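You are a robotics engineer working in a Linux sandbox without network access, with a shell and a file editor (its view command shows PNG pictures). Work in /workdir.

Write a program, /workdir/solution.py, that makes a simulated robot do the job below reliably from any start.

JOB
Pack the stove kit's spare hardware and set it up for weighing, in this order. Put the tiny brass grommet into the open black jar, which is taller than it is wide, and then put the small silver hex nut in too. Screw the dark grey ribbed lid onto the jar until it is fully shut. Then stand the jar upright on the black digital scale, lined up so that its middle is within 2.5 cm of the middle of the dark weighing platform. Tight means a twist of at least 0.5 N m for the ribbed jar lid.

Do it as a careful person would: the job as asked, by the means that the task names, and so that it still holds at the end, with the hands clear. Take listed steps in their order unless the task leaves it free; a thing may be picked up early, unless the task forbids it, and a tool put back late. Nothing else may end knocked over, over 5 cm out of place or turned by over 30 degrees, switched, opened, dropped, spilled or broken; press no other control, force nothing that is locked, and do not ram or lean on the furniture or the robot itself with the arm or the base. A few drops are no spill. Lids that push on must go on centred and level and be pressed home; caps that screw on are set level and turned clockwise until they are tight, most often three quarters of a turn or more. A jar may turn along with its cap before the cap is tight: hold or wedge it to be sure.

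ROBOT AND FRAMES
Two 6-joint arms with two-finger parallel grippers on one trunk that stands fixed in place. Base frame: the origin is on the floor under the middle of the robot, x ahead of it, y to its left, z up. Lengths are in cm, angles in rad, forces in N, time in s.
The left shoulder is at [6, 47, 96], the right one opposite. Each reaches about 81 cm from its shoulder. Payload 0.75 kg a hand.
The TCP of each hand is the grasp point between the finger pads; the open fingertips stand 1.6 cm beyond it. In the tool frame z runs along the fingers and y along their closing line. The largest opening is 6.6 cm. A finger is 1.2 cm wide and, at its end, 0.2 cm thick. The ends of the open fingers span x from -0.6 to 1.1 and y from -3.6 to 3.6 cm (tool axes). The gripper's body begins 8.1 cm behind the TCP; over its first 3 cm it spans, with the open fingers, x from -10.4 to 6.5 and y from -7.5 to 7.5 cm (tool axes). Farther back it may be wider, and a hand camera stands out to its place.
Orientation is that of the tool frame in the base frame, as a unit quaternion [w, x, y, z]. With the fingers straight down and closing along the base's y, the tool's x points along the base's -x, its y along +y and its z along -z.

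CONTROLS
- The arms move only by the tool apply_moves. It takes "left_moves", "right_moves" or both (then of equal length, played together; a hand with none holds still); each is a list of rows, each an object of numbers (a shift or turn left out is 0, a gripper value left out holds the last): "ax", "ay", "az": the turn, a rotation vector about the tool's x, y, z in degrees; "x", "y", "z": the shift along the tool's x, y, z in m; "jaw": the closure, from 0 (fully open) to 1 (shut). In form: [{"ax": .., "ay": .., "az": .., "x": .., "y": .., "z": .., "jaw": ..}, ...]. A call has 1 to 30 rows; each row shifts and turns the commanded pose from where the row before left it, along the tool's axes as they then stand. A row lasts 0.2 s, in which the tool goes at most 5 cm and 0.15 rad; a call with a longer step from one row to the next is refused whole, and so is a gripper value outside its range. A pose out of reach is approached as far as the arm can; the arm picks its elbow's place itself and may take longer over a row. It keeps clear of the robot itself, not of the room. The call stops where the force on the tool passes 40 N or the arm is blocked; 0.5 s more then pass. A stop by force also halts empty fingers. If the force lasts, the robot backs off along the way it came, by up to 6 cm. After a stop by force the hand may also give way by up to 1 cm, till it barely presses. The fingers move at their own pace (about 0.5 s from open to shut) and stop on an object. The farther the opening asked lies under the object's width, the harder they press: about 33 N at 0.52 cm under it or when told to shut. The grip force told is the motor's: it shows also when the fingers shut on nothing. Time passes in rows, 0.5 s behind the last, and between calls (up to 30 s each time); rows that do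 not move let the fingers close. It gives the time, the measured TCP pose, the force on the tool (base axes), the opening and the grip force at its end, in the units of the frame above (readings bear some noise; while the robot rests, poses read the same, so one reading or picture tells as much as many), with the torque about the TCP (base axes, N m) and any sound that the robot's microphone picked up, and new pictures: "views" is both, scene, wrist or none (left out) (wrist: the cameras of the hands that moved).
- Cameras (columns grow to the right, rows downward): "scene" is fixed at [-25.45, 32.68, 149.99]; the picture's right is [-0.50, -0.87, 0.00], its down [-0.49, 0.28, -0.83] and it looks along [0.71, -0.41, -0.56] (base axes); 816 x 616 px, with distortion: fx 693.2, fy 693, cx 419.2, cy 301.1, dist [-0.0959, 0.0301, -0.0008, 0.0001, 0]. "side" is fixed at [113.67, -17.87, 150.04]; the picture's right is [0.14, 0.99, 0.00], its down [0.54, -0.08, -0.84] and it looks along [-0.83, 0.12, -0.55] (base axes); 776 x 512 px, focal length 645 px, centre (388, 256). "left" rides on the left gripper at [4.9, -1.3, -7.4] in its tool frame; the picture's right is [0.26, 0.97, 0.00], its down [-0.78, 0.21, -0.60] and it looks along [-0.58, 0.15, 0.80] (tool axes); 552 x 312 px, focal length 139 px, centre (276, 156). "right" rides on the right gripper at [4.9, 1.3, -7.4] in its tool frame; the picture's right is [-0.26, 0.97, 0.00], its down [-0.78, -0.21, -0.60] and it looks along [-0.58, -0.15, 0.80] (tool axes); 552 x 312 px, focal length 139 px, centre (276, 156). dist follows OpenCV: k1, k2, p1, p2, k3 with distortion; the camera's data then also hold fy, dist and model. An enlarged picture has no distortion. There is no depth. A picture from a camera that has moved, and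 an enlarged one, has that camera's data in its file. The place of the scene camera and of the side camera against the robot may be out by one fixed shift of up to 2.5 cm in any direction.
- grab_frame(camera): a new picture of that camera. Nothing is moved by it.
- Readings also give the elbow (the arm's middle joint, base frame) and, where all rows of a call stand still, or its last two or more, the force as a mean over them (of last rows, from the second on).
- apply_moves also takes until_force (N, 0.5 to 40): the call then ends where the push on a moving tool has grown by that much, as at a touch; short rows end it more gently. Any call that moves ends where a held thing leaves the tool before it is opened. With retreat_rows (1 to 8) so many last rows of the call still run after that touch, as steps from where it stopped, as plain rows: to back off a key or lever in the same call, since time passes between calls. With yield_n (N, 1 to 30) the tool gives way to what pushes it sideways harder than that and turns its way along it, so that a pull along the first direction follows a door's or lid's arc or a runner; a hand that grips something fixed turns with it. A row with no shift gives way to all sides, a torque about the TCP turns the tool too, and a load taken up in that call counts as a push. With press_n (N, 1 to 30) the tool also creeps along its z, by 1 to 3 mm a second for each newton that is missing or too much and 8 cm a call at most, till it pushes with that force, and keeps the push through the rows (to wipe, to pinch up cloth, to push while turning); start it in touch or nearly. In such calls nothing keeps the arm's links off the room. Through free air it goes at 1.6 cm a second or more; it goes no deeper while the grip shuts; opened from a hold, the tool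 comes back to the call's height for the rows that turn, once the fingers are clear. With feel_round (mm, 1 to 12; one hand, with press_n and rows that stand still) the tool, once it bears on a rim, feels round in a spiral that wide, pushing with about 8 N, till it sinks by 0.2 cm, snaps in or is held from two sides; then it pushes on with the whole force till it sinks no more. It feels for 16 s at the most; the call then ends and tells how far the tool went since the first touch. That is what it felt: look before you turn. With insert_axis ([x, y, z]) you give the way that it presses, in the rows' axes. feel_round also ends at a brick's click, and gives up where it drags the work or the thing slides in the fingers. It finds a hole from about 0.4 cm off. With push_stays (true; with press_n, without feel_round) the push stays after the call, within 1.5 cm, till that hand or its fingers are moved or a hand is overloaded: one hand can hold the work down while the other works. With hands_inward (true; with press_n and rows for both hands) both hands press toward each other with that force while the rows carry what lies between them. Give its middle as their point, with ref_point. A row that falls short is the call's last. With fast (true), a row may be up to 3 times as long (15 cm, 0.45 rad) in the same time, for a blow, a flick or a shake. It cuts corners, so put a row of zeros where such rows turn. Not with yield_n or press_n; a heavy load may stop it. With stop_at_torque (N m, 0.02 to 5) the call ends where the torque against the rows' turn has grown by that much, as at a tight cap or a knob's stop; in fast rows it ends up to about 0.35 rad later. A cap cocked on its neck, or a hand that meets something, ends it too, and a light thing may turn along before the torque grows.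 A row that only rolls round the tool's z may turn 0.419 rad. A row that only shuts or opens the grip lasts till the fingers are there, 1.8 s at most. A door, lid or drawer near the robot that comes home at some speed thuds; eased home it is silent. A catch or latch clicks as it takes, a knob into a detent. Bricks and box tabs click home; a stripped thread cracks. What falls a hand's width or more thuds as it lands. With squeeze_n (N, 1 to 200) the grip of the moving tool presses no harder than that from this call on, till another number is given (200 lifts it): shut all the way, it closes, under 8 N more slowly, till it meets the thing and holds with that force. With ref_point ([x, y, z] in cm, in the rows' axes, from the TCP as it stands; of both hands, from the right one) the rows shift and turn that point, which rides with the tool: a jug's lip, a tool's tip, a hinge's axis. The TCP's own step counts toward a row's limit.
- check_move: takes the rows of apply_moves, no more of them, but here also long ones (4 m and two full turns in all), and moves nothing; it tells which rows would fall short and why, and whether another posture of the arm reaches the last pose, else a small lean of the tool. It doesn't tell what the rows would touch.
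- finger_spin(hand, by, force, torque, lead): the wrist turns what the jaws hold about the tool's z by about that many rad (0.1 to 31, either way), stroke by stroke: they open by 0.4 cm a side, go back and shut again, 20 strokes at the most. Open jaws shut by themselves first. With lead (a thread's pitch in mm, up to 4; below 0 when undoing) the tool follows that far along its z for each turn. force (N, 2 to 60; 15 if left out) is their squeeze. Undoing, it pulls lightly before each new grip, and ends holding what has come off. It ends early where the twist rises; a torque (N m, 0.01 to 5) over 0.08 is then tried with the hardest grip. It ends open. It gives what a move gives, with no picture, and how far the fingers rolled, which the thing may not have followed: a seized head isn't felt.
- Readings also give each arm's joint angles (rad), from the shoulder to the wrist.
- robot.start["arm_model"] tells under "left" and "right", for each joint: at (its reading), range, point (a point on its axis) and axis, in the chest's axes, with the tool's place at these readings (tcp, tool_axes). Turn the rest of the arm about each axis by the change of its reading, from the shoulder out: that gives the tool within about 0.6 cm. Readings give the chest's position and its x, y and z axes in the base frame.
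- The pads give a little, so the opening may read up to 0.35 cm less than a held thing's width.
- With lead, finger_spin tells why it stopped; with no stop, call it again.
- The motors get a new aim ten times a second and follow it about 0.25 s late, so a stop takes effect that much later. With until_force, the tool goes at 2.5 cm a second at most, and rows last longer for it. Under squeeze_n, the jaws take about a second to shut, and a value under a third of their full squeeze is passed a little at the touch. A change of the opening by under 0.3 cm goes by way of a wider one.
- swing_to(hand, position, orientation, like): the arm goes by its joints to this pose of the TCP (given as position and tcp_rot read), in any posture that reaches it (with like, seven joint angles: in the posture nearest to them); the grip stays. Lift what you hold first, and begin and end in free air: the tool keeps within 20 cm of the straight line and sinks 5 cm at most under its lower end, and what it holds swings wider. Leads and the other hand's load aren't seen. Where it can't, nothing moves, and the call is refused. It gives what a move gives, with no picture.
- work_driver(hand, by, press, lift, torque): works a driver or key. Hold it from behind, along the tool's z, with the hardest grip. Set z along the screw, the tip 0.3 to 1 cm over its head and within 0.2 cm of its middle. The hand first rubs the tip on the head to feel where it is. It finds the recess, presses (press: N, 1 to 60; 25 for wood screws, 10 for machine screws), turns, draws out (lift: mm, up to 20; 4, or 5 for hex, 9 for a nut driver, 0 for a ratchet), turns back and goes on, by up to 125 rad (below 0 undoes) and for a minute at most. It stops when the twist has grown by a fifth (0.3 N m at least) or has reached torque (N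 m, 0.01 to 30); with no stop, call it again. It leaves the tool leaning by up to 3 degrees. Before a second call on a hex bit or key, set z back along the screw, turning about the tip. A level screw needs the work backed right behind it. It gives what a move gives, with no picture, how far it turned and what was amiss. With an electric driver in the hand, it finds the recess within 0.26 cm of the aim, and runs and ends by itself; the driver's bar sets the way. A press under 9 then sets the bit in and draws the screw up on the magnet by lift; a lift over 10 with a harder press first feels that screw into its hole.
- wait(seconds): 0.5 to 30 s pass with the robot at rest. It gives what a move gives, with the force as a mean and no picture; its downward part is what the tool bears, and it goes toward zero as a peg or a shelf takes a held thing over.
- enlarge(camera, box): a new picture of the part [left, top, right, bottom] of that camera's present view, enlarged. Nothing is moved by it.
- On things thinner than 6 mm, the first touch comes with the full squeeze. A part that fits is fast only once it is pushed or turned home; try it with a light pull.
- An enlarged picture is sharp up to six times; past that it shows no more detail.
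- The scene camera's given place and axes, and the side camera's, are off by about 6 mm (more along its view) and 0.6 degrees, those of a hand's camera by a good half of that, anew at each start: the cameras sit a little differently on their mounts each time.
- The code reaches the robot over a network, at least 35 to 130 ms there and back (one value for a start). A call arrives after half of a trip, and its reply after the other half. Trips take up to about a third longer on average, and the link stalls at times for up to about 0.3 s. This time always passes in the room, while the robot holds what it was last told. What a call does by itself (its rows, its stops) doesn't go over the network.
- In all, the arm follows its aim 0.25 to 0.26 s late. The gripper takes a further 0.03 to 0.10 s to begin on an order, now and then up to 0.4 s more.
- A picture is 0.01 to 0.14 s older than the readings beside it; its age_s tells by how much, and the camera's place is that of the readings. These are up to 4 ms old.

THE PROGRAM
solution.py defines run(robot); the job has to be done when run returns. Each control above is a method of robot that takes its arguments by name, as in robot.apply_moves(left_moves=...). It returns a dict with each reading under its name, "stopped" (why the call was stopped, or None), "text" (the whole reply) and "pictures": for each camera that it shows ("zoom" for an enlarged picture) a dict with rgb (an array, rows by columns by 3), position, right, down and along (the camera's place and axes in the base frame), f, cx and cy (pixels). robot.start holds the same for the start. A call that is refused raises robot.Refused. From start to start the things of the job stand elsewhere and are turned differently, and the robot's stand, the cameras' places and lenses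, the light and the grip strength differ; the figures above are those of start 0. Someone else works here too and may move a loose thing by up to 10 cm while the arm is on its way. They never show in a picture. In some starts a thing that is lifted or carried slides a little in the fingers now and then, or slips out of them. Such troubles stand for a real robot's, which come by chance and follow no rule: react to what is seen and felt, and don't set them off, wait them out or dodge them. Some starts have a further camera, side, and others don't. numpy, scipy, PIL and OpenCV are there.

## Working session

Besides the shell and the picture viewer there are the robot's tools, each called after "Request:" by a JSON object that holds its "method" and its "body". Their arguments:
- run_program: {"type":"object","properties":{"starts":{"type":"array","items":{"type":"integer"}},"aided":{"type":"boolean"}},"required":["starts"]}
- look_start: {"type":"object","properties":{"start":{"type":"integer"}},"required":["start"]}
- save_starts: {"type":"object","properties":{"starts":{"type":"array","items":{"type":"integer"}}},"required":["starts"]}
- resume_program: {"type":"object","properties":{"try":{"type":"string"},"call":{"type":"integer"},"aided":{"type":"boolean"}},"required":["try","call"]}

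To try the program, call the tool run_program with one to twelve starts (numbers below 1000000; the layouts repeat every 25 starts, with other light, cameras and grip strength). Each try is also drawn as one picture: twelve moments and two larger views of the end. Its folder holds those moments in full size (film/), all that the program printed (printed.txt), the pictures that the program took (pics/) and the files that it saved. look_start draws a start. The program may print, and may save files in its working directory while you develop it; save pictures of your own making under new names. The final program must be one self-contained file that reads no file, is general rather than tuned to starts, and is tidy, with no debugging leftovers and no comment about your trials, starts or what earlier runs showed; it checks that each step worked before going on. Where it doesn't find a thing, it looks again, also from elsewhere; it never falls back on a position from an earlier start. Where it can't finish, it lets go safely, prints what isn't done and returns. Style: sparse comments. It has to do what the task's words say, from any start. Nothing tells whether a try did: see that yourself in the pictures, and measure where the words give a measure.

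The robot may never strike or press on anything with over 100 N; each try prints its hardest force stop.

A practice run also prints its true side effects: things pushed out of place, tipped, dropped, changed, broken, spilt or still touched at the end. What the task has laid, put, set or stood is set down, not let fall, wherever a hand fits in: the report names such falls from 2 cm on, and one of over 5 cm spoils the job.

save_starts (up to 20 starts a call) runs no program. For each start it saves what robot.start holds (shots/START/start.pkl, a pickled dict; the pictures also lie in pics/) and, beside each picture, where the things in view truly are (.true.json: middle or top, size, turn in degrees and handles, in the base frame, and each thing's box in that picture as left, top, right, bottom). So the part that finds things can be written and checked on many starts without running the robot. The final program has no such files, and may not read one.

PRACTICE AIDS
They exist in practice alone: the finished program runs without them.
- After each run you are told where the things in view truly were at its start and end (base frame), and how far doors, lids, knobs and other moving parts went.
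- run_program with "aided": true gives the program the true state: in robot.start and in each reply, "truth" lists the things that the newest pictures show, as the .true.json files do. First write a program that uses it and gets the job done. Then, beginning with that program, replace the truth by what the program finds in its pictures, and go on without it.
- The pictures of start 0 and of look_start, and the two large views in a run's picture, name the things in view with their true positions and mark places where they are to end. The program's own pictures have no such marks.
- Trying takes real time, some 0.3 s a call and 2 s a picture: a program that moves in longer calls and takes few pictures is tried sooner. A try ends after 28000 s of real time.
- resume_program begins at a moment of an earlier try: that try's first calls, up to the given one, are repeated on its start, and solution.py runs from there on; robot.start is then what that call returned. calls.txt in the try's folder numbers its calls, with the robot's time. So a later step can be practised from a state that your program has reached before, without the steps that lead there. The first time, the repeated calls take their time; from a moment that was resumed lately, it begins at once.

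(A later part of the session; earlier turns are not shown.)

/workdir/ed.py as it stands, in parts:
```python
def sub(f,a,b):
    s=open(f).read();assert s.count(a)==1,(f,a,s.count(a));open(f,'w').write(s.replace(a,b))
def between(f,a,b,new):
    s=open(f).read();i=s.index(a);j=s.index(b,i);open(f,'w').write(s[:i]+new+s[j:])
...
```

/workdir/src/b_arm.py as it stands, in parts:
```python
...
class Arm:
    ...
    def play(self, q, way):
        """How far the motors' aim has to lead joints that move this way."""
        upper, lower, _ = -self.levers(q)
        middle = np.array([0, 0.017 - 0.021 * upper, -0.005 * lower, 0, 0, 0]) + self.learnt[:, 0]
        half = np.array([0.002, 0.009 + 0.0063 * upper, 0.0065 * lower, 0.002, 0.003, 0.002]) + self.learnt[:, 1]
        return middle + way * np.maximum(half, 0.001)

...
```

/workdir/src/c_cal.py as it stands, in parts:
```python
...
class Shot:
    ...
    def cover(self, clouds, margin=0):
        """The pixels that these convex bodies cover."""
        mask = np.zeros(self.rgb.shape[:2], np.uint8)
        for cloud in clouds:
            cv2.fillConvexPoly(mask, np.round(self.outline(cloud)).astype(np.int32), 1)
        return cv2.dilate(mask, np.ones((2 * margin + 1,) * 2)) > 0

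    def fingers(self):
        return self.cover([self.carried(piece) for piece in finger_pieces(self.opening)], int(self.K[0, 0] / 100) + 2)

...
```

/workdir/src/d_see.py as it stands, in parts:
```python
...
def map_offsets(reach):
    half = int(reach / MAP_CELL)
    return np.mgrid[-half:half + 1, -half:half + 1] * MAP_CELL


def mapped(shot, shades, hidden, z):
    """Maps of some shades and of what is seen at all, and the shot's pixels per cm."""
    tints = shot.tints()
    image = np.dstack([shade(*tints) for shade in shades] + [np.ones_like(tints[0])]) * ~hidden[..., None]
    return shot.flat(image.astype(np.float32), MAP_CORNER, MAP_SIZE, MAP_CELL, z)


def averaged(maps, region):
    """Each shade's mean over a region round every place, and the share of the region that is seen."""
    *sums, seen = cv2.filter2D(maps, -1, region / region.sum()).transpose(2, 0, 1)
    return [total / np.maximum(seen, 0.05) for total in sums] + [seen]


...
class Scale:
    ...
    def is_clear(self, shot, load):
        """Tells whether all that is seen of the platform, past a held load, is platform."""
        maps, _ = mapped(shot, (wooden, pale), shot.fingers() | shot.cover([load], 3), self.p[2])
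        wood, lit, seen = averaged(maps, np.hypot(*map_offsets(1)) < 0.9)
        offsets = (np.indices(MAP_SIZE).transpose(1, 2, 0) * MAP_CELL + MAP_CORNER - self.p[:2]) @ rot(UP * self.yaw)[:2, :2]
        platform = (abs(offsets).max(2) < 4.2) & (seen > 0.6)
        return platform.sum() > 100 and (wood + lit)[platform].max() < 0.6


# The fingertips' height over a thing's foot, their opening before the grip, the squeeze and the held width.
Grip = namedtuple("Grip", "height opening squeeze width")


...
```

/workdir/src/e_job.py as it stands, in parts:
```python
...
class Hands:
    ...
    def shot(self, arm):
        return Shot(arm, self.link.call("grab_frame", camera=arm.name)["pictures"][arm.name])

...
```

```bash
cd /workdir && cat src/e_job.py
```

```text
def hand_points(opening):
    """Points on the fingers, and on the rail, camera and body of a hand, in the tool frame."""
    steps = np.linspace(0, 1, 4)[:, None, None]
    fingers = [(piece[:4] + steps * (piece[4:] - piece[:4])).reshape(-1, 3) for piece in finger_pieces(opening)]
    boxes = [((-3, 2.5), (-7.5, 7.5), (-10.3, -7.3)), ((4.4, 6.8), (-2.7, 2.7), (-9.1, -6.7)),
             ((-10.4, -3), (-2.1, 2.1), (-16, -10))]
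    body = [np.stack(np.meshgrid(*(np.linspace(*span, 5) for span in box)), -1).reshape(-1, 3) for box in boxes]
    return np.vstack(fingers), np.vstack(body)


class Load:
    """A held thing: where it came from, and how it sits in the tool frame."""

    def __init__(self, arm, thing):
        p, R = arm.pose
        self.arm, self.thing, self.origin = arm, thing, thing.p
        self.middle = R.T @ (thing.p + thing.height / 2 * UP - p) * [1, 0, 1]
        self.axes = R.T @ rot(UP * arm.bearing(thing.p))

    def pose(self, place):
        """The hand's pose that has the thing upright with its foot at a place."""
        R = rot(UP * self.arm.bearing(place)) @ self.axes.T
        return place + self.thing.height / 2 * UP - R @ self.middle, R

    def foot(self, p, R):
        return p + R @ self.middle - self.thing.height / 2 * UP

    def cloud(self, shot, v=(0, 0, 0, 0)):
        body = (self.thing.cloud - self.thing.height / 2 * UP) @ (rot([0, v[3], 0]) @ self.axes).T
        return shot.carried(self.middle + v[:3] + body)

    def remeasure(self, shot):
        """Finds how the thing now sits between the fingers."""
        v, share = shot.trace(lambda v: [self.cloud(shot, v)], self.thing.mix, [0.3, 0.1, 0.3, 0.15], 0.8, shot.fingers())
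        if share > 0.5:
            self.middle, self.axes = self.middle + v[:3], rot([0, v[3], 0]) @ self.axes
        return share > 0.5


class Hands:
    """Looking at, picking up and setting down the things on the bench."""

    # x, y, height over the bench, outward tilt and roll of the left hand; the right one mirrors them.
    VIEWS = [(38, 32, 24, 0.1, 0), (43, 16, 24, 0.25, 0), (50, 10, 19, 0.6, 0), (35, 3, 18, 0.15, 0),
             (32, 12, 16, 0, 1.7), (32, 24, 22, 0, 2.8), (28, 26, 14, -0.15, 0.3), (34, 20, 16, 0, -1.7)]
    TRAVEL, REACH = 13.0, 58.2

    def __init__(self, robot):
        self.link = Link(robot)
        self.arms = [Arm(self.link, "left"), Arm(self.link, "right")]
        self.bench, self.shots, self.loose = BENCH_GUESS, [], []

    def other(self, arm):
        return self.arms[1 - self.arms.index(arm)]

    def nearest(self, p):
        return min(self.arms, key=lambda arm: arm.distance(p))

    def shot(self, arm):
        return Shot(arm, self.link.call("grab_frame", camera=arm.name)["pictures"][arm.name])

    def close_up(self, shot, cloud, margin):
        size = np.array(shot.rgb.shape[1::-1])
        pixels = shot.pixels(cloud)
        low, high = pixels.min(0), pixels.max(0)
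        span = size * np.clip(margin * ((high - low) / size).max(), 1 / 6, 1)
        corner = np.clip((low + high - span) / 2, 0, size - span)
        box = [int(v) for v in np.r_[corner, corner + span]]
        return Shot(shot.arm, self.link.call("enlarge", camera=shot.arm.name, box=box)["pictures"]["zoom"])

    def in_reach(self, arm, p, R):
        """The pose with its fingers swung outward as far as its reach needs."""
        for _ in range(30):
            if arm.stretch(p, R) <= self.REACH:
                break
            R = rot(np.cross(heading(arm.bearing(p)), UP) * 0.03) @ R
        return p, R

    def rise(self, arm):
        p, R = arm.goal
        if p[2] < self.bench + self.TRAVEL - 0.5:
            arm.move(self.in_reach(arm, np.r_[p[:2], self.bench + self.TRAVEL], R), free=False)

    def park(self, arm):
        p = np.array([26, 36 * arm.side, self.bench + 24])
        if np.linalg.norm(arm.goal[0] - p) > 3:
            self.rise(arm)
            arm.move((p, facing(arm.bearing(p))))

    def travel(self, arm, p, R):
        """Goes to a pose over the tops of the things."""
        self.park(self.other(arm))
        if gap(arm.goal[0], p) > 2.5:
            self.rise(arm)
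            arm.move(self.in_reach(arm, np.r_[p[:2], max(p[2], self.bench + self.TRAVEL)], R), (p, R))
        else:
            arm.move((p, R), pace=1.5, free=False)

    def view(self, arm, x, y, height, tilt, roll):
        p = np.array([x, y * (1 if arm.side > 0 else -0.8), self.bench + height])
        self.park(self.other(arm))
        self.rise(arm)
        arm.move((p, facing(arm.bearing(p) + roll * arm.side, tilt, arm.bearing(p))))

    def calibrate(self):
        calibration = Calibration(self.arms)
        for arm in self.arms:
            arm.fix, arm.expected = np.zeros((2, len(Arm.SPREAD)))
            arm.resume()
            arm.jaws(OPEN)
        for arm in self.arms:
            tips = []
            for index, view in enumerate(self.VIEWS):
                self.view(arm, *view)
                shot = self.shot(arm)
                calibration.shots.append(shot)
                if index in (0, 3, 6, 7):
                    tips.append(self.close_up(shot, shot.carried(np.vstack(finger_pieces(OPEN)[:2])), 1.5))
            if not calibration.fingertips(tips):
                raise Trouble("the fingertips weren't seen")
        for shot in calibration.shots:
            shot.place()
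        if not calibration.fit():
            raise Trouble("the pictures of the bench don't agree")
        self.bench, self.shots = calibration.z, calibration.shots

    def spot(self, arm, thing, within=14):
        """Looks for a thing from where the hand is and measures its place; notes big things that were moved."""
        shot = self.shot(arm)
        for other in self.loose:
            if other is not thing and other.radius > 2:
                p, score = other.candidates([shot], self.bench)[0]
                if score > 0.6 and 1.5 < gap(p, other.p) < 14:
                    other.p = p
        for p, score in thing.candidates([shot], self.bench):
            if score > thing.least_score and gap(p, thing.p) < within:
                p, share = thing.measure(self.close_up(shot, thing.cloud + p, 1.8), p)
                if share > 0.55:
                    thing.p = p
                    return True
        return False

    def confirm(self, arm, thing):
        """Makes sure at the last moment that a thing hasn't been moved."""
        p, share = thing.measure(self.close_up(self.shot(arm), thing.cloud + thing.p, 1.6), thing.p)
        if share < 0.4 or gap(p, thing.p) > 0.6:
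            raise Trouble(f"the {thing.name} isn't under the hand")

    def search(self, thing):
        """Looks for a thing from further back, and then all over the bench."""
        first = self.nearest(thing.p)
        first = self.other(first) if self.other(first).load else first
        R = facing(first.bearing(thing.p))
        self.travel(first, *self.in_reach(first, thing.p + 6 * R[:, 0] + 19 * UP, R))
        if self.spot(first, thing):
            return True
        for arm in (first, self.other(first)):
            for view in self.VIEWS:
                self.view(arm, *view)
                if self.spot(arm, thing, np.inf):
                    return True
        return False

    def hover(self, arm, thing, plan):
        """Measures a thing from a planned pose above it, and follows it if it has been moved."""
        start = thing.p
        for _ in range(4):
            before = thing.p
            self.travel(arm, *self.in_reach(arm, *plan()))
            if not self.spot(arm, thing):
                if not self.search(thing):
                    raise Lost(f"the {thing.name} wasn't found")
            elif gap(before, thing.p) < 1.2:
                return
            if arm.distance(thing.p) > max(arm.distance(start) + 2, 53):
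                break
        raise Trouble(f"the {thing.name} isn't where it was")

    def grip_pose(self, place, R, height, across=TIP[0]):
        """The pose that has the fingertips round an upright axis at place, their lowest edge at this height."""
        p = place - R @ [across, 0, TIP[2]]
        p[2] = place[2] + height - (finger_pieces(0)[0] @ R.T)[:, 2].min()
        return p, R

    def clearance(self, thing, p, R):
        """The hand's least distance from the bench and from the other things on it."""
        fingers, body = (p + points @ R.T for points in hand_points(thing.grip.opening))
        points = np.vstack([fingers, body])
        return min([body[:, 2].min() - self.bench] + [
            np.maximum(np.linalg.norm((points - other.p)[:, :2], axis=1) - other.radius,
                       points[:, 2] - self.bench - other.height).min() for other in self.loose if other is not thing])

    def lean_for(self, arm, place, height, roll=0.0):
        """The hand's orientation with the least tilt about its closing line that reaches a place, or None."""
        for tilt in np.arange(0, 1, 0.02) * np.sign(np.cos(roll)):
            R = facing(arm.bearing(place) + roll, tilt)
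            if arm.stretch(*self.grip_pose(place, R, height)) <= self.REACH:
                return R
        return None

    def plan_grip(self, arm, thing):
        """The orientation for a grip from above that keeps the hand clearest of the other things."""
        plans = []
        for roll in np.arange(-2.4, 2.41, 0.2):
            R = self.lean_for(arm, thing.p, thing.grip.height + 1.5, roll)
            if R is not None:
                room = self.clearance(thing, *self.grip_pose(thing.p, R, thing.grip.height))
                plans.append((min(room, 1.5) - 0.2 * abs(roll) + 3 * (-R[2, 2] - 1), R))
        if not plans:
            raise Trouble(f"the {thing.name} is out of reach")
        return max(plans, key=lambda plan: plan[0])[1]

    def poise(self, arm, thing, R):
        """Brings the fingertips just over a thing; gives the pose for gripping it."""
        grip = thing.grip
        across = np.clip(TIP[0] - 0.9 * R[2, 0], -0.1, 0.8) if thing.radius < 2 else 0.1
        p, R = self.grip_pose(thing.p, R, grip.height, across)
        arm.jaws(grip.opening)
        above = self.in_reach(arm, p + (thing.height - grip.height + 0.7) * UP, R)
        arm.move(self.in_reach(arm, np.r_[p[:2], arm.goal[0][2]], R), above, pace=2)
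        arm.settle(0.12)
        return p, R

    def take(self, arm, thing, p, R):
        arm.move((p, R), pace=0.8, free=False)
        if arm.miss()[0][2] < -0.55:
            raise Trouble(f"the fingers didn't get down beside the {thing.name}")
        if thing.radius > 2:
            arm.settle(0.15, 3)
        if not thing.grip.width[0] < arm.jaws(0, thing.grip.squeeze) < thing.grip.width[1]:
            raise Trouble(f"the {thing.name} wasn't gripped well")
        arm.load = Load(arm, thing)
        self.loose.remove(thing)
        arm.move((p + 1.2 * UP, R), pace=1, free=False)
        self.check_load(arm)

    def pick(self, arm, thing, orient=None):
        orient = orient or (lambda: self.plan_grip(arm, thing))
        arm.jaws(OPEN)
        self.hover(arm, thing, lambda: self.grip_pose(thing.p, orient(), max(9.5, thing.height + 3)))
        pose = self.poise(arm, thing, orient())
        self.confirm(arm, thing)
        self.take(arm, thing, *pose)

    def check_load(self, arm):
        if not arm.holding:
            raise Trouble(f"the {arm.load.thing.name} has slipped")

    def let_go(self, arm, opening):
        """Opens the fingers and counts what they held as standing under them."""
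        load, arm.load = arm.load, None
        if load:
            load.thing.p = np.r_[load.foot(*arm.pose)[:2], self.bench]
            self.loose.append(load.thing)
        arm.jaws(opening)

    def carry(self, arm, *places):
        """Carries the load low over the bench, along these places."""
        load = arm.load
        foot = load.foot(*arm.goal)
        path = np.vstack([np.linspace(a, b, 20) for a, b in zip((foot,) + places, places)])
        passed = [other.height for other in self.loose
                  if min(gap(other.p, point) for point in path) < other.radius + load.thing.radius + 3]
        z = max(max([place[2] for place in places] + [self.bench + height for height in passed]) + 1.2, foot[2])
        arm.move(*(self.in_reach(arm, *load.pose(np.r_[place[:2], z])) for place in (foot,) + places), pace=2.5)
        self.check_load(arm)

    def lower(self, arm, place, start):
        """Lowers the load at a place till it bears on something; gives its height over the place there."""
        least = 0.3
        for height in np.arange(start, -1.3, -0.3):
            arm.move(arm.load.pose(place + height * UP), pace=0.5, free=False)
            self.check_load(arm)
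            lag = -arm.miss()[0][2]
            if lag > least + 0.3:
                return height + lag
            least = min(least, lag)
        raise Trouble(f"the {arm.load.thing.name} doesn't come to rest")

    def set_down(self, arm, place):
        """Stands the load at a place, lets go and draws the fingers up off it."""
        thing = arm.load.thing
        p, R = arm.load.pose(place)
        arm.move((p + 0.8 * UP, R), pace=1.2, free=False)
        arm.settle(0.2, 3)
        self.lower(arm, place, 0.4)
        self.let_go(arm, thing.grip.opening)
        arm.move(self.in_reach(arm, p + (thing.height - thing.grip.height + 1.5) * UP, R), pace=1.2, free=False)

    def free_place(self, thing, suits):
        """The nearest place that suits, on bare wood and well clear of the other things."""
        bare = np.max([mapped(shot, [wooden], shot.fingers(), self.bench)[0][..., 0] for shot in self.shots], 0)
        disc = np.hypot(*map_offsets(6)) < thing.radius + 2.5
        share = cv2.filter2D(bare, -1, disc / disc.sum())[::3, ::3]
        places = sorted((map_place(3 * index, self.bench) for index in np.argwhere(share > 0.95)),
                        key=lambda p: gap(p, thing.p))
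        for p in places:
            if suits(p) and all(gap(p, other.p) > thing.radius + other.radius + 3.5
                                for other in self.loose if other is not thing):
                return p
        raise Trouble(f"there is no free place for the {thing.name}")

    def bring(self, thing, beyond):
        """Moves a thing, if it has to be, to where beyond(place) isn't over zero."""
        if beyond(thing.p) > 0:
            arm = self.nearest(thing.p)
            place = self.free_place(thing, lambda p: beyond(p) < -2.5 and arm.distance(p) < max(arm.distance(thing.p), 54))
            self.pick(arm, thing)
            self.carry(arm, place)
            self.set_down(arm, place)

    def recover(self):
        """Puts back what a hand still holds, and takes the hands up out of the way."""
        for arm in self.arms:
            if arm.holding:
                self.carry(arm, arm.load.origin)
                self.set_down(arm, arm.load.origin)
            elif arm.load or arm.width < 1:
                self.let_go(arm, arm.opening + 0.6 if arm.opening < 3 else OPEN)
            self.rise(arm)
```

```bash
cd /workdir && cat src/f_run.py; cat dev.py ed.py off.py t_clear.py
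```

```text
class Job(Hands):
    """The steps of the job."""

    # Heights over the bench of the lid's lower edge as it rests on the thread, and of the turning fingertips.
    SEAT, TURNING = 6.4, 7.1
    # Twists in N m beyond the wrist's friction: the one aimed at, and the one that will do if the jar slips first.
    TIGHT, TIGHT_ENOUGH = 0.7, 0.6

    def __init__(self, robot):
        super().__init__(robot)
        self.grommet, self.nut, self.lid, self.jar, self.closed = the_things()
        self.scale, self.turned = Scale(), 0.0

    def survey(self):
        self.calibrate()
        self.loose = [self.grommet, self.nut, self.lid, self.jar]
        for thing in self.loose:
            thing.p = thing.candidates(self.shots, self.bench)[0][0]
        if not self.scale.find(self.shots, self.bench):
            raise Trouble("the scale wasn't found")

    def over_jar(self, arm, distance, roll=0.0):
        """Measures the jar with the camera looking into its mouth, the fingertips beside it."""
        def plan():
            for tilt in np.arange(0, 0.6, 0.03):
                R = facing(arm.bearing(self.jar.p) + roll, tilt, arm.bearing(self.jar.p))
                p = self.jar.p + self.jar.height * UP - R @ [4.6, 0, distance]
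                if arm.stretch(p, R) <= self.REACH:
                    break
            return p, R

        self.hover(arm, self.jar, plan)

    def into_jar(self, arm):
        """Takes a held part down into the jar's mouth, as far as the fingers fit, and lets it go there."""
        jar, part = self.jar, arm.load.thing
        self.over_jar(arm, 5)
        self.check_load(arm)
        p, R = self.grip_pose(jar.p, self.lean_for(arm, jar.p, jar.height + 0.8), jar.height + 0.8)
        arm.move(self.in_reach(arm, p + 1.5 * UP, R), (p, R), pace=2)
        arm.settle(0.1)
        self.confirm(arm, jar)
        self.check_load(arm)
        arm.move((p + (3.7 - 0.9 * arm.opening) * R[:, 2], R), pace=0.7, free=False)
        if arm.miss()[0][2] < -0.8:
            raise Trouble("the fingers didn't get into the jar")
        self.confirm(arm, jar)
        self.let_go(arm, arm.opening + 0.45)
        arm.send([{}] * 3)
        if arm.jaws(0.3, 5) > 0.9:
            raise Trouble(f"the {part.name} is still between the fingers")
        arm.move(self.in_reach(arm, p - 1.5 * R[:, 2], R), pace=1, free=False)

    def put_in(self, part):
        jar = self.jar
        self.bring(jar, lambda p: self.nearest(p).distance(p) - 57)
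        arm = min(self.arms, key=lambda arm: max(3 * (arm.distance(jar.p) - 57), min(arm.distance(part.p) - 63, 0)))
        self.bring(part, lambda p: arm.distance(p) - 63)
        self.pick(arm, part)
        try:
            self.into_jar(arm)
            self.over_jar(arm, 8)
            missed = self.spot(arm, part)
        except Trouble as trouble:
            if arm.holding or gap(arm.pose[0], jar.p) > 6:
                raise
            print(f"Trouble: {trouble}.")
            self.recover()
            missed = self.search(part)
        if missed:
            raise Trouble(f"the {part.name} lies on the bench")
        self.loose.remove(part)

    def off_both_hands(self, p):
        """How far a place is from where one hand can turn the lid while the other holds the jar."""
        near, far = sorted(arm.distance(p) for arm in self.arms)
        return max(near - 53, far - 72.5)

    def lid_is_level(self, arm, yaw):
        """Measures the lid on the jar from above, with bare bench behind it, and notes its place."""
        jar, R = self.closed, facing(np.sign(yaw) * np.pi / 2)
        arm.move(*(self.in_reach(arm, *self.grip_pose(jar.p, axes, 10.3, 0)) for axes in (arm.goal[1], R)), pace=1.5)
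        shot = self.close_up(self.shot(arm), jar.cloud + jar.p, 1.5)
        p, share = jar.measure(shot, jar.p)
        if share > 0.5:
            jar.p = p
        top, face = jar.p + jar.height * UP, rings((2.78, 0))
        values, share = shot.trace(lambda v: [top + v[:3] + face @ rot([v[3], v[4], 0]).T], (1, 0, -1),
                                   [0.5, 0.5, 0.3, 0.15, 0.15], 0.4, shot.fingers())
        if share < 0.6 or np.hypot(*values[3:]) > 0.08:
            return False
        jar.p = jar.p + np.r_[values[:2], 0]
        return True

    def lower_lid(self, arm):
        """Brings the held lid level over the jar and down onto its thread; tells whether it got there."""
        jar, load = self.jar, arm.load
        self.over_jar(arm, 6, swing_and_yaw(load.axes.T)[1])
        self.check_load(arm)
        if self.off_both_hands(jar.p) > 1:
            raise Trouble("the jar has been moved away")
        shot = self.shot(arm)
        if not load.remeasure(self.close_up(shot, load.cloud(shot), 1.3)):
            raise Trouble("the lid isn't seen between the fingers")
        p, R = load.pose(jar.p + (jar.height + 0.4) * UP)
        arm.move(self.in_reach(arm, p + 3 * UP, R), self.in_reach(arm, p + UP, R), pace=1.5)
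        arm.settle(0.2, 2)
        arm.move((p, R), pace=0.5)
        arm.settle(0.06)
        return self.lower(arm, jar.p + self.SEAT * UP, 1.0) < 0.6

    def set_lid(self):
        lid, jar = self.lid, self.jar
        self.bring(jar, self.off_both_hands)
        arm = self.nearest(jar.p)
        self.bring(lid, lambda p: arm.distance(p) - 62)
        self.pick(arm, lid)
        origin = lid.p
        for _ in range(4):
            if self.lower_lid(arm):
                self.let_go(arm, OPEN)
                self.closed.p = jar.p
                if self.lid_is_level(arm, arm.bearing(jar.p)):
                    self.loose = [self.closed]
                    return
                print("Trouble: the lid doesn't sit level.")
                lid.p = self.closed.p + self.SEAT * UP
                try:
                    self.take(arm, lid, *self.poise(arm, lid, facing(arm.bearing(jar.p))))
                    arm.load.origin = origin
                finally:
                    lid.p = jar.p
        raise Trouble("the lid doesn't go onto the jar")

    def holding_pose(self, holder, place, back, height, tilt=1.257):
        R = facing(holder.bearing(place), tilt)
        return place - R @ TIP - back * heading(holder.bearing(place)) + height * UP, R

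    def hold_jar(self, holder):
        """Takes the jar from the side, low enough to leave the lid free."""
        place = self.closed.p
        start = self.holding_pose(holder, place, 12, 16, 1.53)
        holder.jaws(OPEN)
        holder.swing(holder.solve(*start, np.array([holder.bearing(place) * holder.axes[0, 2], 0.1, 2.2, 0, -0.7, 0])))
        holder.move(self.holding_pose(holder, place, 6.5, 6), pace=2.5)
        holder.settle(0.2, 3)
        shot = self.close_up(self.shot(holder), self.closed.cloud + place, 1.4)
        shift, share = shot.trace(lambda v: [self.closed.cloud + place + v], self.jar.mix, [0.4] * 3, 0.9, shot.fingers())
        if share < 0.3:
            raise Trouble("the holding hand doesn't see the jar")
        place = place + shift
        holder.move(self.holding_pose(holder, place, 3.5, 4.6), pace=1.5)
        holder.settle(0.15, 4)
        holder.move(self.holding_pose(holder, place, -0.55, 4.6), pace=1.2, free=False)
        holder.settle(0.2, 2)
        if not self.closed.grip.width[0] < holder.jaws(0) < self.closed.grip.width[1]:
            raise Trouble("the jar isn't held")

    def leave_jar(self, holder, parked):
        holder.jaws(OPEN)
        if np.abs(holder.joints - parked).max() > 0.2:
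            p, R = holder.goal
            place = np.r_[p[:2], self.bench]
            holder.move((p - 5 * heading(holder.bearing(p)) + UP, R), pace=1.5, free=False)
            holder.move(self.holding_pose(holder, place, 10, 16, 1.53), pace=2.5)
            holder.swing(parked)

    def turn_lid(self, arm, yaw):
        """Turns the lid clockwise in short strokes, which keep clear of the holding fingers, till it is tight."""
        own = arm.bearing(self.closed.p)
        yaw = own + np.clip(wrap(yaw - own), -2.25, 2.7)

        def pose(angle, lift):
            return self.grip_pose(self.closed.p, facing(yaw + angle), self.TURNING + lift, 0)

        way_in, drag = [pose(0.15, 1.5)], None
        for _ in range(14):
            arm.move(*way_in, pose(0.15, 0), pace=1.2)
            arm.settle(0.15, 3)
            if not self.lid.grip.width[0] < arm.jaws(0) < self.lid.grip.width[1]:
                raise Trouble("the lid wasn't gripped for turning")
            twists = []
            for angle in np.linspace(0, -0.65, 5):
                arm.move(pose(angle, -0.3), pace=1, free=False)
                twists.append(arm.read("moment")[2] - (drag or 0))
                self.turned += 0.16
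                slipping = len(twists) > 1 and 0.35 < twists[-2] > twists[-1] - 0.08
                if twists[-1] > self.TIGHT or slipping:
                    if max(twists) < self.TIGHT_ENOUGH:
                        raise Trouble("the jar slips in the holding hand")
                    return
            drag = np.clip(np.median(twists), 0, 0.2) if drag is None else drag
            arm.jaws(6.3)
            way_in = [pose(-0.65, 0.55), pose(0.15, 0.55)]
        raise Trouble("the lid turns without getting tight")

    def tighten(self):
        jar = self.closed
        arm = self.nearest(jar.p)
        self.hover(arm, jar, lambda: self.grip_pose(jar.p, facing(arm.bearing(jar.p)), 11, 0))
        self.bring(jar, self.off_both_hands)
        arm = self.nearest(jar.p)
        holder = self.other(arm)
        yaw = holder.bearing(jar.p)
        self.travel(arm, *self.in_reach(arm, *self.grip_pose(jar.p, facing(yaw), 10.3, 0)))
        parked = holder.aim
        try:
            self.hold_jar(holder)
            if not self.lid_is_level(arm, yaw):
                raise Trouble("the lid isn't level on the held jar")
            self.turn_lid(arm, yaw)
        finally:
            arm.jaws(OPEN)
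            arm.move(self.in_reach(arm, *self.grip_pose(jar.p, arm.goal[1], 10.3, 0)), pace=1.2, free=False)
            self.leave_jar(holder, parked)
        if not self.lid_is_level(arm, yaw) or self.turned < 2:
            raise Trouble("the lid has jammed askew")

    def look_at_scale(self, arm):
        scale = self.scale
        for back, height in ((11, 15), (17, 21)):
            R = facing(arm.bearing(scale.p), 0.3)
            self.travel(arm, *self.in_reach(arm, scale.p - back * heading(arm.bearing(scale.p)) + height * UP, R))
            if scale.find([self.shot(arm)], self.bench):
                return
        shots = []
        for arm in self.arms:
            for view in self.VIEWS[1:4]:
                self.view(arm, *view)
                shots.append(self.shot(arm))
        if not scale.find(shots, self.bench):
            raise Lost("the scale wasn't found")

    def jar_on_scale(self, arm):
        """Measures the jar's foot against the platform that it stands on."""
        jar = self.closed
        self.rise(arm)
        shot = self.shot(arm)
        p, body = np.r_[jar.p[:2], self.scale.p[2]], rings((2.8, 0.2), (2.8, 6))
        shift, share = shot.trace(lambda v: [body + p + np.r_[v, 0]], (0, 1, 2), [1, 1], 0.8,
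                                  shot.fingers() | shot.cover([self.lid.cloud + p + self.SEAT * UP], 4))
        if share < 0.4:
            raise Trouble("the jar isn't seen standing on the scale")
        jar.p = p + np.r_[shift, 0]

    def weigh(self):
        jar, scale = self.closed, self.scale
        self.look_at_scale(self.nearest(scale.p))
        arm = self.nearest(scale.p)
        self.bring(jar, lambda p: arm.distance(p) - max(arm.distance(scale.p), 60))

        def orient():
            R = self.lean_for(arm, scale.p, jar.grip.height + 1.2)
            if R is None:
                raise Trouble("the scale is out of reach")
            return rot(UP * (arm.bearing(jar.p) - arm.bearing(scale.p))) @ R

        self.pick(arm, jar, orient)
        origin = jar.p
        self.carry(arm, scale.p - 15 * heading(scale.yaw), scale.p)
        for _ in range(3):
            shot = self.shot(arm)
            if not scale.is_clear(shot, arm.load.cloud(shot)):
                raise Trouble("the platform isn't under the jar")
            self.set_down(arm, scale.p)
            self.jar_on_scale(arm)
            self.look_at_scale(arm)
            if gap(jar.p, scale.p) < 1.5:
                return
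            print("Trouble: the jar stands off the platform's middle.")
            self.travel(arm, *self.in_reach(arm, *self.grip_pose(jar.p, orient(), jar.height + 2)))
            self.take(arm, jar, *self.poise(arm, jar, orient()))
            arm.load.origin = origin
            self.carry(arm, scale.p)
        raise Trouble("the jar doesn't stay in the platform's middle")


def attempt(job, step):
    for _ in range(8):
        try:
            step()
            return True
        except Trouble as trouble:
            print(f"Trouble: {trouble}.")
            for _ in range(3):
                try:
                    job.recover()
                    break
                except Trouble as further:
                    print(f"Trouble: {further}.")
            if isinstance(trouble, Lost):
                break
    return False


def run(robot):
    job = Job(robot)
    steps = [("looking over the bench", job.survey),
             ("putting the grommet into the jar", lambda: job.put_in(job.grommet)),
             ("putting the nut into the jar", lambda: job.put_in(job.nut)),
             ("setting the lid on", job.set_lid),
             ("screwing the lid tight", job.tighten),
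             ("standing the jar on the scale", job.weigh)]
    while steps and attempt(job, steps[0][1]):
        steps.pop(0)
    attempt(job, lambda: [job.park(arm) for arm in job.arms])
    print("Not done: " + "; ".join(name for name, _ in steps) + "." if steps else "The job is done.")
import pickle,time,sys,glob,os,numpy as np,traceback
np.set_printoptions(precision=2,suppress=True,linewidth=220)
def load(d='/workdir/src'):
    import types
    m=types.ModuleType('core');sys.modules['core']=m
    src=''.join(open(f).read() for f in sorted(glob.glob(d+'/*.py')))
    exec(compile(src,'core_all.py','exec'),m.__dict__);m.SRC=src;return m
class Spy:
    def __init__(s,robot):
        s._r=robot;s.start=robot.start;s.Refused=robot.Refused;s.log=[];s.base=0;s.out=open('out.txt','w',buffering=1);s.truth={}
    def note(s,*a): print('#',*[round(float(x),3) if isinstance(x,(float,np.floating)) else x for x in a],file=s.out)
    def __getattr__(s,n):
        def f(**k):
            try: r=getattr(s._r,n)(**k)
            except s.Refused as e: print('REFUSED',n,e,file=s.out);raise
            s.log.append(dict(n=n,k=k,r=r))
            h='left' if 'left_moves' in k or k.get('hand')=='left' else 'right'
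            if 'left_position' in r:
                ex=[l for l in r['text'].split('\n') if not l.startswith(('left_','right_','chest','time_s','left joints','right joints'))]
                o={a:b for a,b in k.items() if 'moves' not in a and a not in('position','orientation','like','hand','squeeze_n')}
                print(s.base+len(s.log),r['time_s'],n[:5],h[0],len(k.get(h+'_moves',[])),o or '',r[h+'_position'],'F',r[h+'_ft_force'],'M',r[h+'_moment'][2],'w',r[h+'_gripper_width'],r[h+'_grip_force'],*(['!!']+ex if ex else []),file=s.out)
            elif 'truth' in r and n=='grab_frame':
                T=r['truth'];T=T.get('things',T) if isinstance(T,dict) else T
                print(s.base+len(s.log),'truth',*[(t['name'][-4:],t['centre'],t['yaw'],t['tilt']) for t in T if t['name'] in('ribbed jar lid','black parts jar','nut','brass grommet')],file=s.out)
            return r
        return f
    def save(s,**extra): pickle.dump((s.start,s.log,extra),open('log.pkl','wb'))
def checkpoint(job,name):
    spy=job.link.robot;rd=job.link.readings;job.link.robot=None;job.link.readings=None
    spy.note('CHECKPOINT',name,'call',spy.base+len(spy.log),'time',rd['time_s'])
    pickle.dump((job,spy.base+len(spy.log),rd),open('cp_%s.pkl'%name,'wb'));job.link.robot=spy;job.link.readings=rd
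def restore(spy,path):
    job,n,rd=pickle.load(open(path,'rb'));spy.base=n;job.link.robot=spy
    job.link.readings=spy.start if 'left_position' in spy.start else rd
    return job
def instrument(C,spy):
    def brief(x):
        if isinstance(x,(C.Arm,C.Thing)): return x.name
        if isinstance(x,np.ndarray): return str(x) if x.ndim==1 else 'R(yaw %.2f tilt %.2f)'%(C.swing_and_yaw(x)[1],np.linalg.norm(C.swing_and_yaw(x)[0])) if x.shape==(3,3) else ''
        if isinstance(x,(float,np.floating)): return '%.3f'%x
        if isinstance(x,(tuple,list)): return '('+' '.join(map(brief,x))+')'
        return str(x) if isinstance(x,(int,bool,str,np.bool_)) else ''
    def after(cls,name,say):
        f=getattr(cls,name)
        def g(self,*a,**k):
            r=f(self,*a,**k);say(self,a,r);return r
        setattr(cls,name,g)
    def before(cls,name):
        f=getattr(cls,name)
        def g(self,*a,**k):
            spy.note('>>',name,*map(brief,a));return f(self,*a,**k)
        setattr(cls,name,g)
    after(C.Shot,'trace',lambda s,a,r:spy.note('trace',spy.base+len(spy.log),np.array2string(r[0],precision=3),r[1]))
    after(C.Thing,'candidates',lambda s,a,r:spy.note('cand',s.name,*['%s %.2f'%(p[:2],c) for p,c in r[:2]]))
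    after(C.Scale,'find',lambda s,a,r:spy.note('scale',r,s.p,s.yaw))
    after(C.Scale,'is_clear',lambda s,a,r:spy.note('clear',r))
    after(C.Hands,'lower',lambda s,a,r:spy.note('lowered',r))
    after(C.Arm,'move',lambda s,a,r:spy.note('  miss',*s.miss(),'h',s.pose[0][2]-spy.job.bench,'q5',s.joints[4]))
    after(C.Arm,'settle',lambda s,a,r:spy.note('  settled',*s.miss()))
    for n in [n for n,f in vars(C.Job).items() if callable(f) and n[0]!='_' and n not in('holding_pose','off_both_hands')]+['pick','search','carry','set_down','recover','bring','confirm','take','lower']: before(C.Job,n)
    def say(*a): print(*a);spy.note('PRINT',*a)
    C.print=say
def run(robot,resume=None,skip=0,hook=None):
    C=load();spy=Spy(robot);instrument(C,spy);t0=time.time()
    open('core_all.py','w').write(C.SRC)
    Job=C.Job;count=[0];attempt=C.attempt
    def make(robot):
        C.Job=Job;spy.job=restore(spy,resume) if resume else Job(robot);return spy.job
    C.Job=make
    def att(job,step):
        count[0]+=1
        if count[0]<=skip: return True
        ok=attempt(job,step)
        if ok and count[0]<7: checkpoint(job,str(count[0]))
        return ok
    C.attempt=att
    if hook: hook(C,spy)
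    try: C.run(spy)
    except Exception: traceback.print_exc(file=spy.out);traceback.print_exc()
    finally:
        spy.note('real',time.time()-t0);spy.save(fix=[a.fix for a in spy.job.arms],z=spy.job.bench)
def sub(f,a,b):
    s=open(f).read();assert s.count(a)==1,(f,a,s.count(a));open(f,'w').write(s.replace(a,b))
def between(f,a,b,new):
    s=open(f).read();i=s.index(a);j=s.index(b,i);open(f,'w').write(s[:i]+new+s[j:])
A,B,C,D,E,F=['src/%s.py'%n for n in 'a_base b_arm c_cal d_see e_job f_run'.split()]
import dev,pickle,numpy as np,cv2,glob,json
C=dev.load()
from core import *
class Fake:
    class Refused(Exception): pass
    def __init__(s,start): s.start=start
def replay(run):
    start,log,extra=pickle.load(open(run+'/log.pkl','rb'))
    L=Link(Fake(start));arms=[Arm(L,'left'),Arm(L,'right')]
    shots=[]
    for i,e in enumerate(log):
        r=e['r']
        if 'left_position' in r: L.readings=r
        if e['n'] in('grab_frame','enlarge'):
            a=arms[e['k']['camera']=='right']
            s=Shot(a,r['pictures']['zoom' if e['n']=='enlarge' else a.name]);s.zoom=e['n']=='enlarge';s.n=i+1;shots.append(s)
    return L,arms,shots,extra,log
def truth(s):
    out={}
    for f in glob.glob(f'/workdir/shots/{s}/pics/*.true.json'):
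        for t in json.load(open(f))['things']: out[t['name']]=t
    return out
import re
def shots_of(run):
    """call number -> Shot, calibrated"""
    run=glob.glob('/workdir/runs/'+run)[0]
    start,log,extra=pickle.load(open(run+'/log.pkl','rb'))
    cps=sorted(glob.glob(run+'/cp_*.pkl'))
    if 'arm_model' not in start or not cps:
        cps=re.findall(r"/workdir/runs/[^']*pkl",open(run+'/solution.py').read())
    job=pickle.load(open(cps[0],'rb'))[0]
    first=[i for i,e in enumerate(log) if 'left_position' in e['r'] or 'truth' in e['r']][0]
    base=int(re.search(r'^(\d+) ',open(run+'/out.txt').read(),re.M).group(1))-first-1
    job.link.readings=start;out={}
    for i,e in enumerate(log):
        r=e['r']
        if 'left_position' in r: job.link.readings=r
        if e['n'] in('grab_frame','enlarge') and e['k']['camera'] in('left','right'):
            a=job.arms[e['k']['camera']=='right']
            s=Shot(a,r['pictures']['zoom' if e['n']=='enlarge' else a.name]);s.zoom=e['n']=='enlarge';out[base+i+1]=s
    return job,out
from off import *
from mont import mont
job,S=shots_of('018_start15');s=S[227]
t=s.tints()
im=np.clip((s.rgb/255)**.65*255,0,255).astype(np.uint8)[...,::-1].copy()
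m=(np.dstack([slate(*t),pale(*t),wooden(*t)])*255).astype(np.uint8)
mont([im,m],'v/a.png',2,700)
```

```bash
cd /workdir && cat > e1.py <<'EOF'
from ed import *
between(D,'        maps, _ = mapped(shot, (wooden, pale), shot.fingers() | shot.cover([load], 3)','\n\n# The fingertips','''        maps, _ = mapped(shot, [wooden], shot.fingers() | shot.cover([load], 3), self.p[2])
        wood, seen = averaged(maps, np.hypot(*map_offsets(1)) < 0.9)
        offsets = (np.indices(MAP_SIZE).transpose(1, 2, 0) * MAP_CELL + MAP_CORNER - self.p[:2]) @ rot(UP * self.yaw)[:2, :2]
        platform = (abs(offsets).max(2) < 4.2) & (seen > 0.6)
        return platform.sum() > 100 and wood[platform].max() < 0.6
''')
sub(D,'"""Tells whether all that is seen of the platform, past a held load, is platform."""','"""Tells whether no bare bench is seen, past a held load, where the platform should be."""')
sub(B,'middle = np.array([0, 0.017 - 0.021 * upper, -0.005 * lower, 0, 0, 0])','middle = np.array([0, 0.004 - 0.016 * upper, -0.005 * lower, 0, -0.002, 0])')
EOF
python3 e1.py; python3 t_band2.py | tail -30; cat t_band2.py; ls runs | tail -20
```

```text
  1,l1,w,w*l1          [11.41  4.04 -9.4  -1.43] sd 7.3 mad 6.5  by arm: mid 3.8 half 0.5
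  1,l2,w*l2            [23.06 16.52  6.23] sd 7.0 mad 6.0  by arm: mid 3.5 half 0.8
  1,l3,w,w|l3|         [ 6.39  9.39 -6.38 -5.24] sd 7.3 mad 5.9  by arm: mid 3.1 half 0.6
joint 3 16 levers -1.4095773791671928 -1.0581065347427798 -0.07994693478180032
  1,w                  [-0.2 -0.2] sd 2.8 mad 2.5  by arm: mid nan half nan
  1,out,w,w*out        [ 0.8  -0.03 -2.23  0.05] sd 2.7 mad 2.4  by arm: mid nan half nan
  1,out,1/el,w,w*out   [ 0.02 -0.1   5.1  -1.71  0.03] sd 2.6 mad 2.5  by arm: mid nan half nan
  1,l1,1/el,w,w*l1     [ 0.72  3.86  6.03 -2.63 -1.7 ] sd 2.2 mad 2.5  by arm: mid nan half nan
  1,l2,1/el,w,w*l2     [ 15.13  15.48   0.74 -13.23 -12.79] sd 1.7 mad 2.2  by arm: mid nan half nan
  1,l1,w,w*l1          [ 2.17  1.82 -3.16 -2.22] sd 2.4 mad 2.5  by arm: mid nan half nan
  1,l2,w*l2            [16.84 16.35 -0.36] sd 2.1 mad 0.8  by arm: mid nan half nan
  1,l3,w,w|l3|         [ 0.54 14.41 -0.67 11.04] sd 1.6 mad 1.8  by arm: mid nan half nan
joint 4 181 levers -1.620472268337124 -1.111987950909791 -0.1525826086034147
  1,w                  [ 3.49 -3.06] sd 6.3 mad 5.8  by arm: mid 3.5 half 0.2
  1,out,w,w*out        [  4.91  -0.03 -13.04   0.23] sd 6.0 mad 5.7  by arm: mid 3.3 half 0.5
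  1,out,1/el,w,w*out   [  4.01   0.04  -3.   -12.45   0.22] sd 6.0 mad 5.9  by arm: mid 3.5 half 0.4
  1,l1,1/el,w,w*l1     [ -7.51 -10.45  -7.24  -4.11  -0.77] sd 5.5 mad 5.7  by arm: mid 2.9 half 0.2
  1,l2,1/el,w,w*l2     [-30.99 -30.5    1.87  -5.39  -1.5 ] sd 4.7 mad 4.1  by arm: mid 1.6 half 0.4
  1,l1,w,w*l1          [-8.48 -7.66 -4.73 -0.93] sd 5.7 mad 5.8  by arm: mid 3.1 half 0.3
  1,l2,w*l2            [-28.78 -29.8    3.27] sd 4.8 mad 3.8  by arm: mid 1.5 half 0.6
  1,l3,w,w|l3|         [  0.72 -23.82  -2.69  -6.93] sd 5.6 mad 4.0  by arm: mid 1.4 half 0.5
joint 5 31 levers -1.470230466611443 -1.0589835877070086 -0.07680578472487812
  1,w                  [-0.14 -2.5 ] sd 5.6 mad 6.2  by arm: mid nan half nan
  1,out,w,w*out        [ 6.16 -0.16  1.79 -0.12] sd 5.5 mad 4.8  by arm: mid nan half nan
  1,out,1/el,w,w*out   [ 2.    0.07 -7.92  7.77 -0.25] sd 5.4 mad 4.4  by arm: mid nan half nan
  1,l1,1/el,w,w*l1     [ -3.08 -13.27 -24.08  13.52  10.39] sd 5.2 mad 5.5  by arm: mid nan half nan
  1,l2,1/el,w,w*l2     [-20.19 -30.21 -16.64 -13.02  -9.41] sd 4.5 mad 4.9  by arm: mid nan half nan
  1,l1,w,w*l1          [0.07 0.53 3.81 4.44] sd 5.7 mad 4.9  by arm: mid nan half nan
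  1,l2,w*l2            [-22.8  -21.6    2.46] sd 5.1 mad 6.1  by arm: mid nan half nan
  1,l3,w,w|l3|         [ -2.27 -26.32  -3.81  13.09] sd 4.9 mad 5.4  by arm: mid nan half nan
from off import *
np.set_printoptions(precision=2,suppress=True,linewidth=200)
rows={j:[] for j in range(6)}
for k,f in enumerate(sorted(glob.glob('runs/018*/play.pkl'))):
    rec=pickle.load(open(f,'rb'));job=pickle.load(open(f.replace('play','cp_1'),'rb'))[0]
    for r in rec:
        if len(r['cmds'])<2 or not r['free'] and 'rise' not in r['st'] or 'turn_lid' in r['st']: continue
        a=job.arms[r['arm']=='right'];lev=a.levers(r['aim'])
        for j in range(6):
            way=r['way'][j];path=np.diff(r['cmds'][:-1,j])[-4:];mv=(r['q']-r['q0'])[j]
            if way==0 or (np.sign(path)!=way).any() or mv*way<.003: continue
            rows[j].append((1e3*(r['q']-r['cmds'][-2])[j],way,r['out'],*lev,r['aim'][2],2*k+(r['arm']=='right'),a.side))
for j in range(6):
    y,way,out,l1,l2,l3,el,k,side=np.array(rows[j]).T;o=np.ones_like(y)
    print('joint',j,len(y),'levers',l1.mean(),l2.mean(),l3.mean())
    for name,X in (('1,w',[o,way]),('1,out,w,w*out',[o,out,way,way*out]),('1,out,1/el,w,w*out',[o,out,1/el,way,way*out]),('1,l1,1/el,w,w*l1',[o,l1,1/el,way,way*l1]),('1,l2,1/el,w,w*l2',[o,l2,1/el,way,way*l2]),('1,l1,w,w*l1',[o,l1,way,way*l1]),('1,l2,w*l2',[o,l2,way*l2]),('1,l3,w,w|l3|',[o,l3,way,way*abs(l3)])):
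        X=np.array(X).T;w=np.ones_like(y)
        for _ in range(20): c=np.linalg.lstsq(X*w[:,None],y*w,rcond=None)[0];e=y-X@c;w=1/np.sqrt(1+(e/6)**2)
        mid=[np.median(e[k==i]) for i in set(k) if (k==i).sum()>15];half=[np.median((e*way)[k==i]) for i in set(k) if (k==i).sum()>15]
        print('  %-20s'%name,c,'sd %.1f mad %.1f  by arm: mid %.1f half %.1f'%(e.std(),np.median(abs(e))*1.48,np.std(mid),np.std(half)))
015_start6
015_start9
016_start20
016_start3
016_start4
016_start5
016_start6
016_start9
017_start14
017_start15
017_start20
017_start21
017_start23
017_start3
017_start8
017_start9
018_start10
018_start11
018_start15
018_start8
numpy/_core/_methods.py:222: RuntimeWarning: Degrees of freedom <= 0 for slice
  ret = _var(a, axis=axis, dtype=dtype, out=out, ddof=ddof,
numpy/_core/_methods.py:180: RuntimeWarning: invalid value encountered in divide
  arrmean = um.true_divide(arrmean, div, out=arrmean,
numpy/_core/_methods.py:214: RuntimeWarning: invalid value encountered in scalar divide
  ret = ret.dtype.type(ret / rcount)
```

```bash
cd /workdir && grep -n "clear" runs/01[5-8]*/out.txt | head -40; grep -n -B1 -A1 "clear" runs/017_start3/out.txt | cut -c1-200; cat rep.py; cat seg.py
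```

```text
runs/016_start4/out.txt:444:# clear True
runs/016_start5/out.txt:467:# clear True
runs/016_start6/out.txt:510:# clear True
runs/017_start14/out.txt:484:# clear True
runs/017_start20/out.txt:479:# clear True
runs/017_start21/out.txt:437:# clear True
runs/017_start23/out.txt:494:# clear True
runs/017_start3/out.txt:495:# clear True
runs/017_start8/out.txt:583:# clear True
runs/017_start9/out.txt:477:# clear True
runs/018_start10/out.txt:483:# clear True
runs/018_start11/out.txt:441:# clear True
runs/018_start15/out.txt:436:# clear False
runs/018_start15/out.txt:493:# clear False
runs/018_start15/out.txt:548:# clear False
runs/018_start15/out.txt:605:# clear False
runs/018_start15/out.txt:662:# clear False
runs/018_start15/out.txt:722:# clear False
runs/018_start15/out.txt:779:# clear False
runs/018_start15/out.txt:838:# clear False
runs/018_start8/out.txt:564:# clear True
494-268 truth ('mmet', [62.2, 9.4, 89.8], 116.0, 0) (' jar', [62.3, 9.3, 92.9], -70.0, 0) ('nut', [63.4, 9.1, 90.3], -102.0, 90) (' lid', [62.3, 9.3, 96.2], 50.0, 0)
495:# clear True
496-# >> set_down left [62.6   8.   87.79]
"""rep.py run-glob : brief of each run"""
import sys,glob,re
for d in sorted(sum((glob.glob('runs/'+a) for a in sys.argv[1:]),[])):
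    L=open(d+'/out.txt').read().split('\n');print('==',d,[l for l in L if l.startswith('# real')])
    tw=[];on=False;last=''
    for l in L:
        if l.startswith('# >> turn_lid'): on=True
        elif l.startswith('# >>'): on=False
        m=re.match(r'(\d+) \S+ apply . 5 .* M (\S+) w 5',l)
        if on and m: tw.append(float(m.group(2)))
        if re.match(r'\d',l): last=l.split()[0]
        if '!!' in l: print('  ',l.split()[0],l.split('!!')[1][:150])
        if 'PRINT' in l or 'Error' in l or '>> search' in l: print('  ',last,l[:150])
    print('   twist',len(tw),tw[-5:],'shares',' '.join('%s:%.2f'%(l.split()[2],float(l.split()[-1])) for l in L if l.startswith('# trace') and float(l.split()[-1])<.8))
"""seg.py run from to : condensed log between call numbers"""
import sys,glob,re
d=glob.glob('runs/'+sys.argv[1])[0];a,b=int(sys.argv[2]),int(sys.argv[3]);n=0;out=[]
for l in open(d+'/out.txt'):
    l=l.rstrip()
    if re.match(r'\d',l): n=int(l.split()[0])
    if not a<=n<=b or '>> bring' in l: continue
    if ' truth ' in l:
        for k in sys.argv[4:] or ('mmet','nut'): l=re.sub(r"\('%s'[^)]*\) ?"%k,'',l)
        l=l.replace("'",'').replace(', ',' ')
    m=re.match(r'(\d+) \S+ (apply|swing) (.) (\d+) .*F (\[.*?\]) M (\S+) w (\S+) (\S+)(.*)',l)
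    if m: l='%s%s w%s%s'%(m.group(1),m.group(3),m.group(7),m.group(9));out.append(l);continue
    if l.startswith('#   '): out[-1:]=[(out[-1] if out else '')+' '+re.sub(r'\s+',' ',l[4:])];continue
    out.append(l)
print('\n'.join(out))
```

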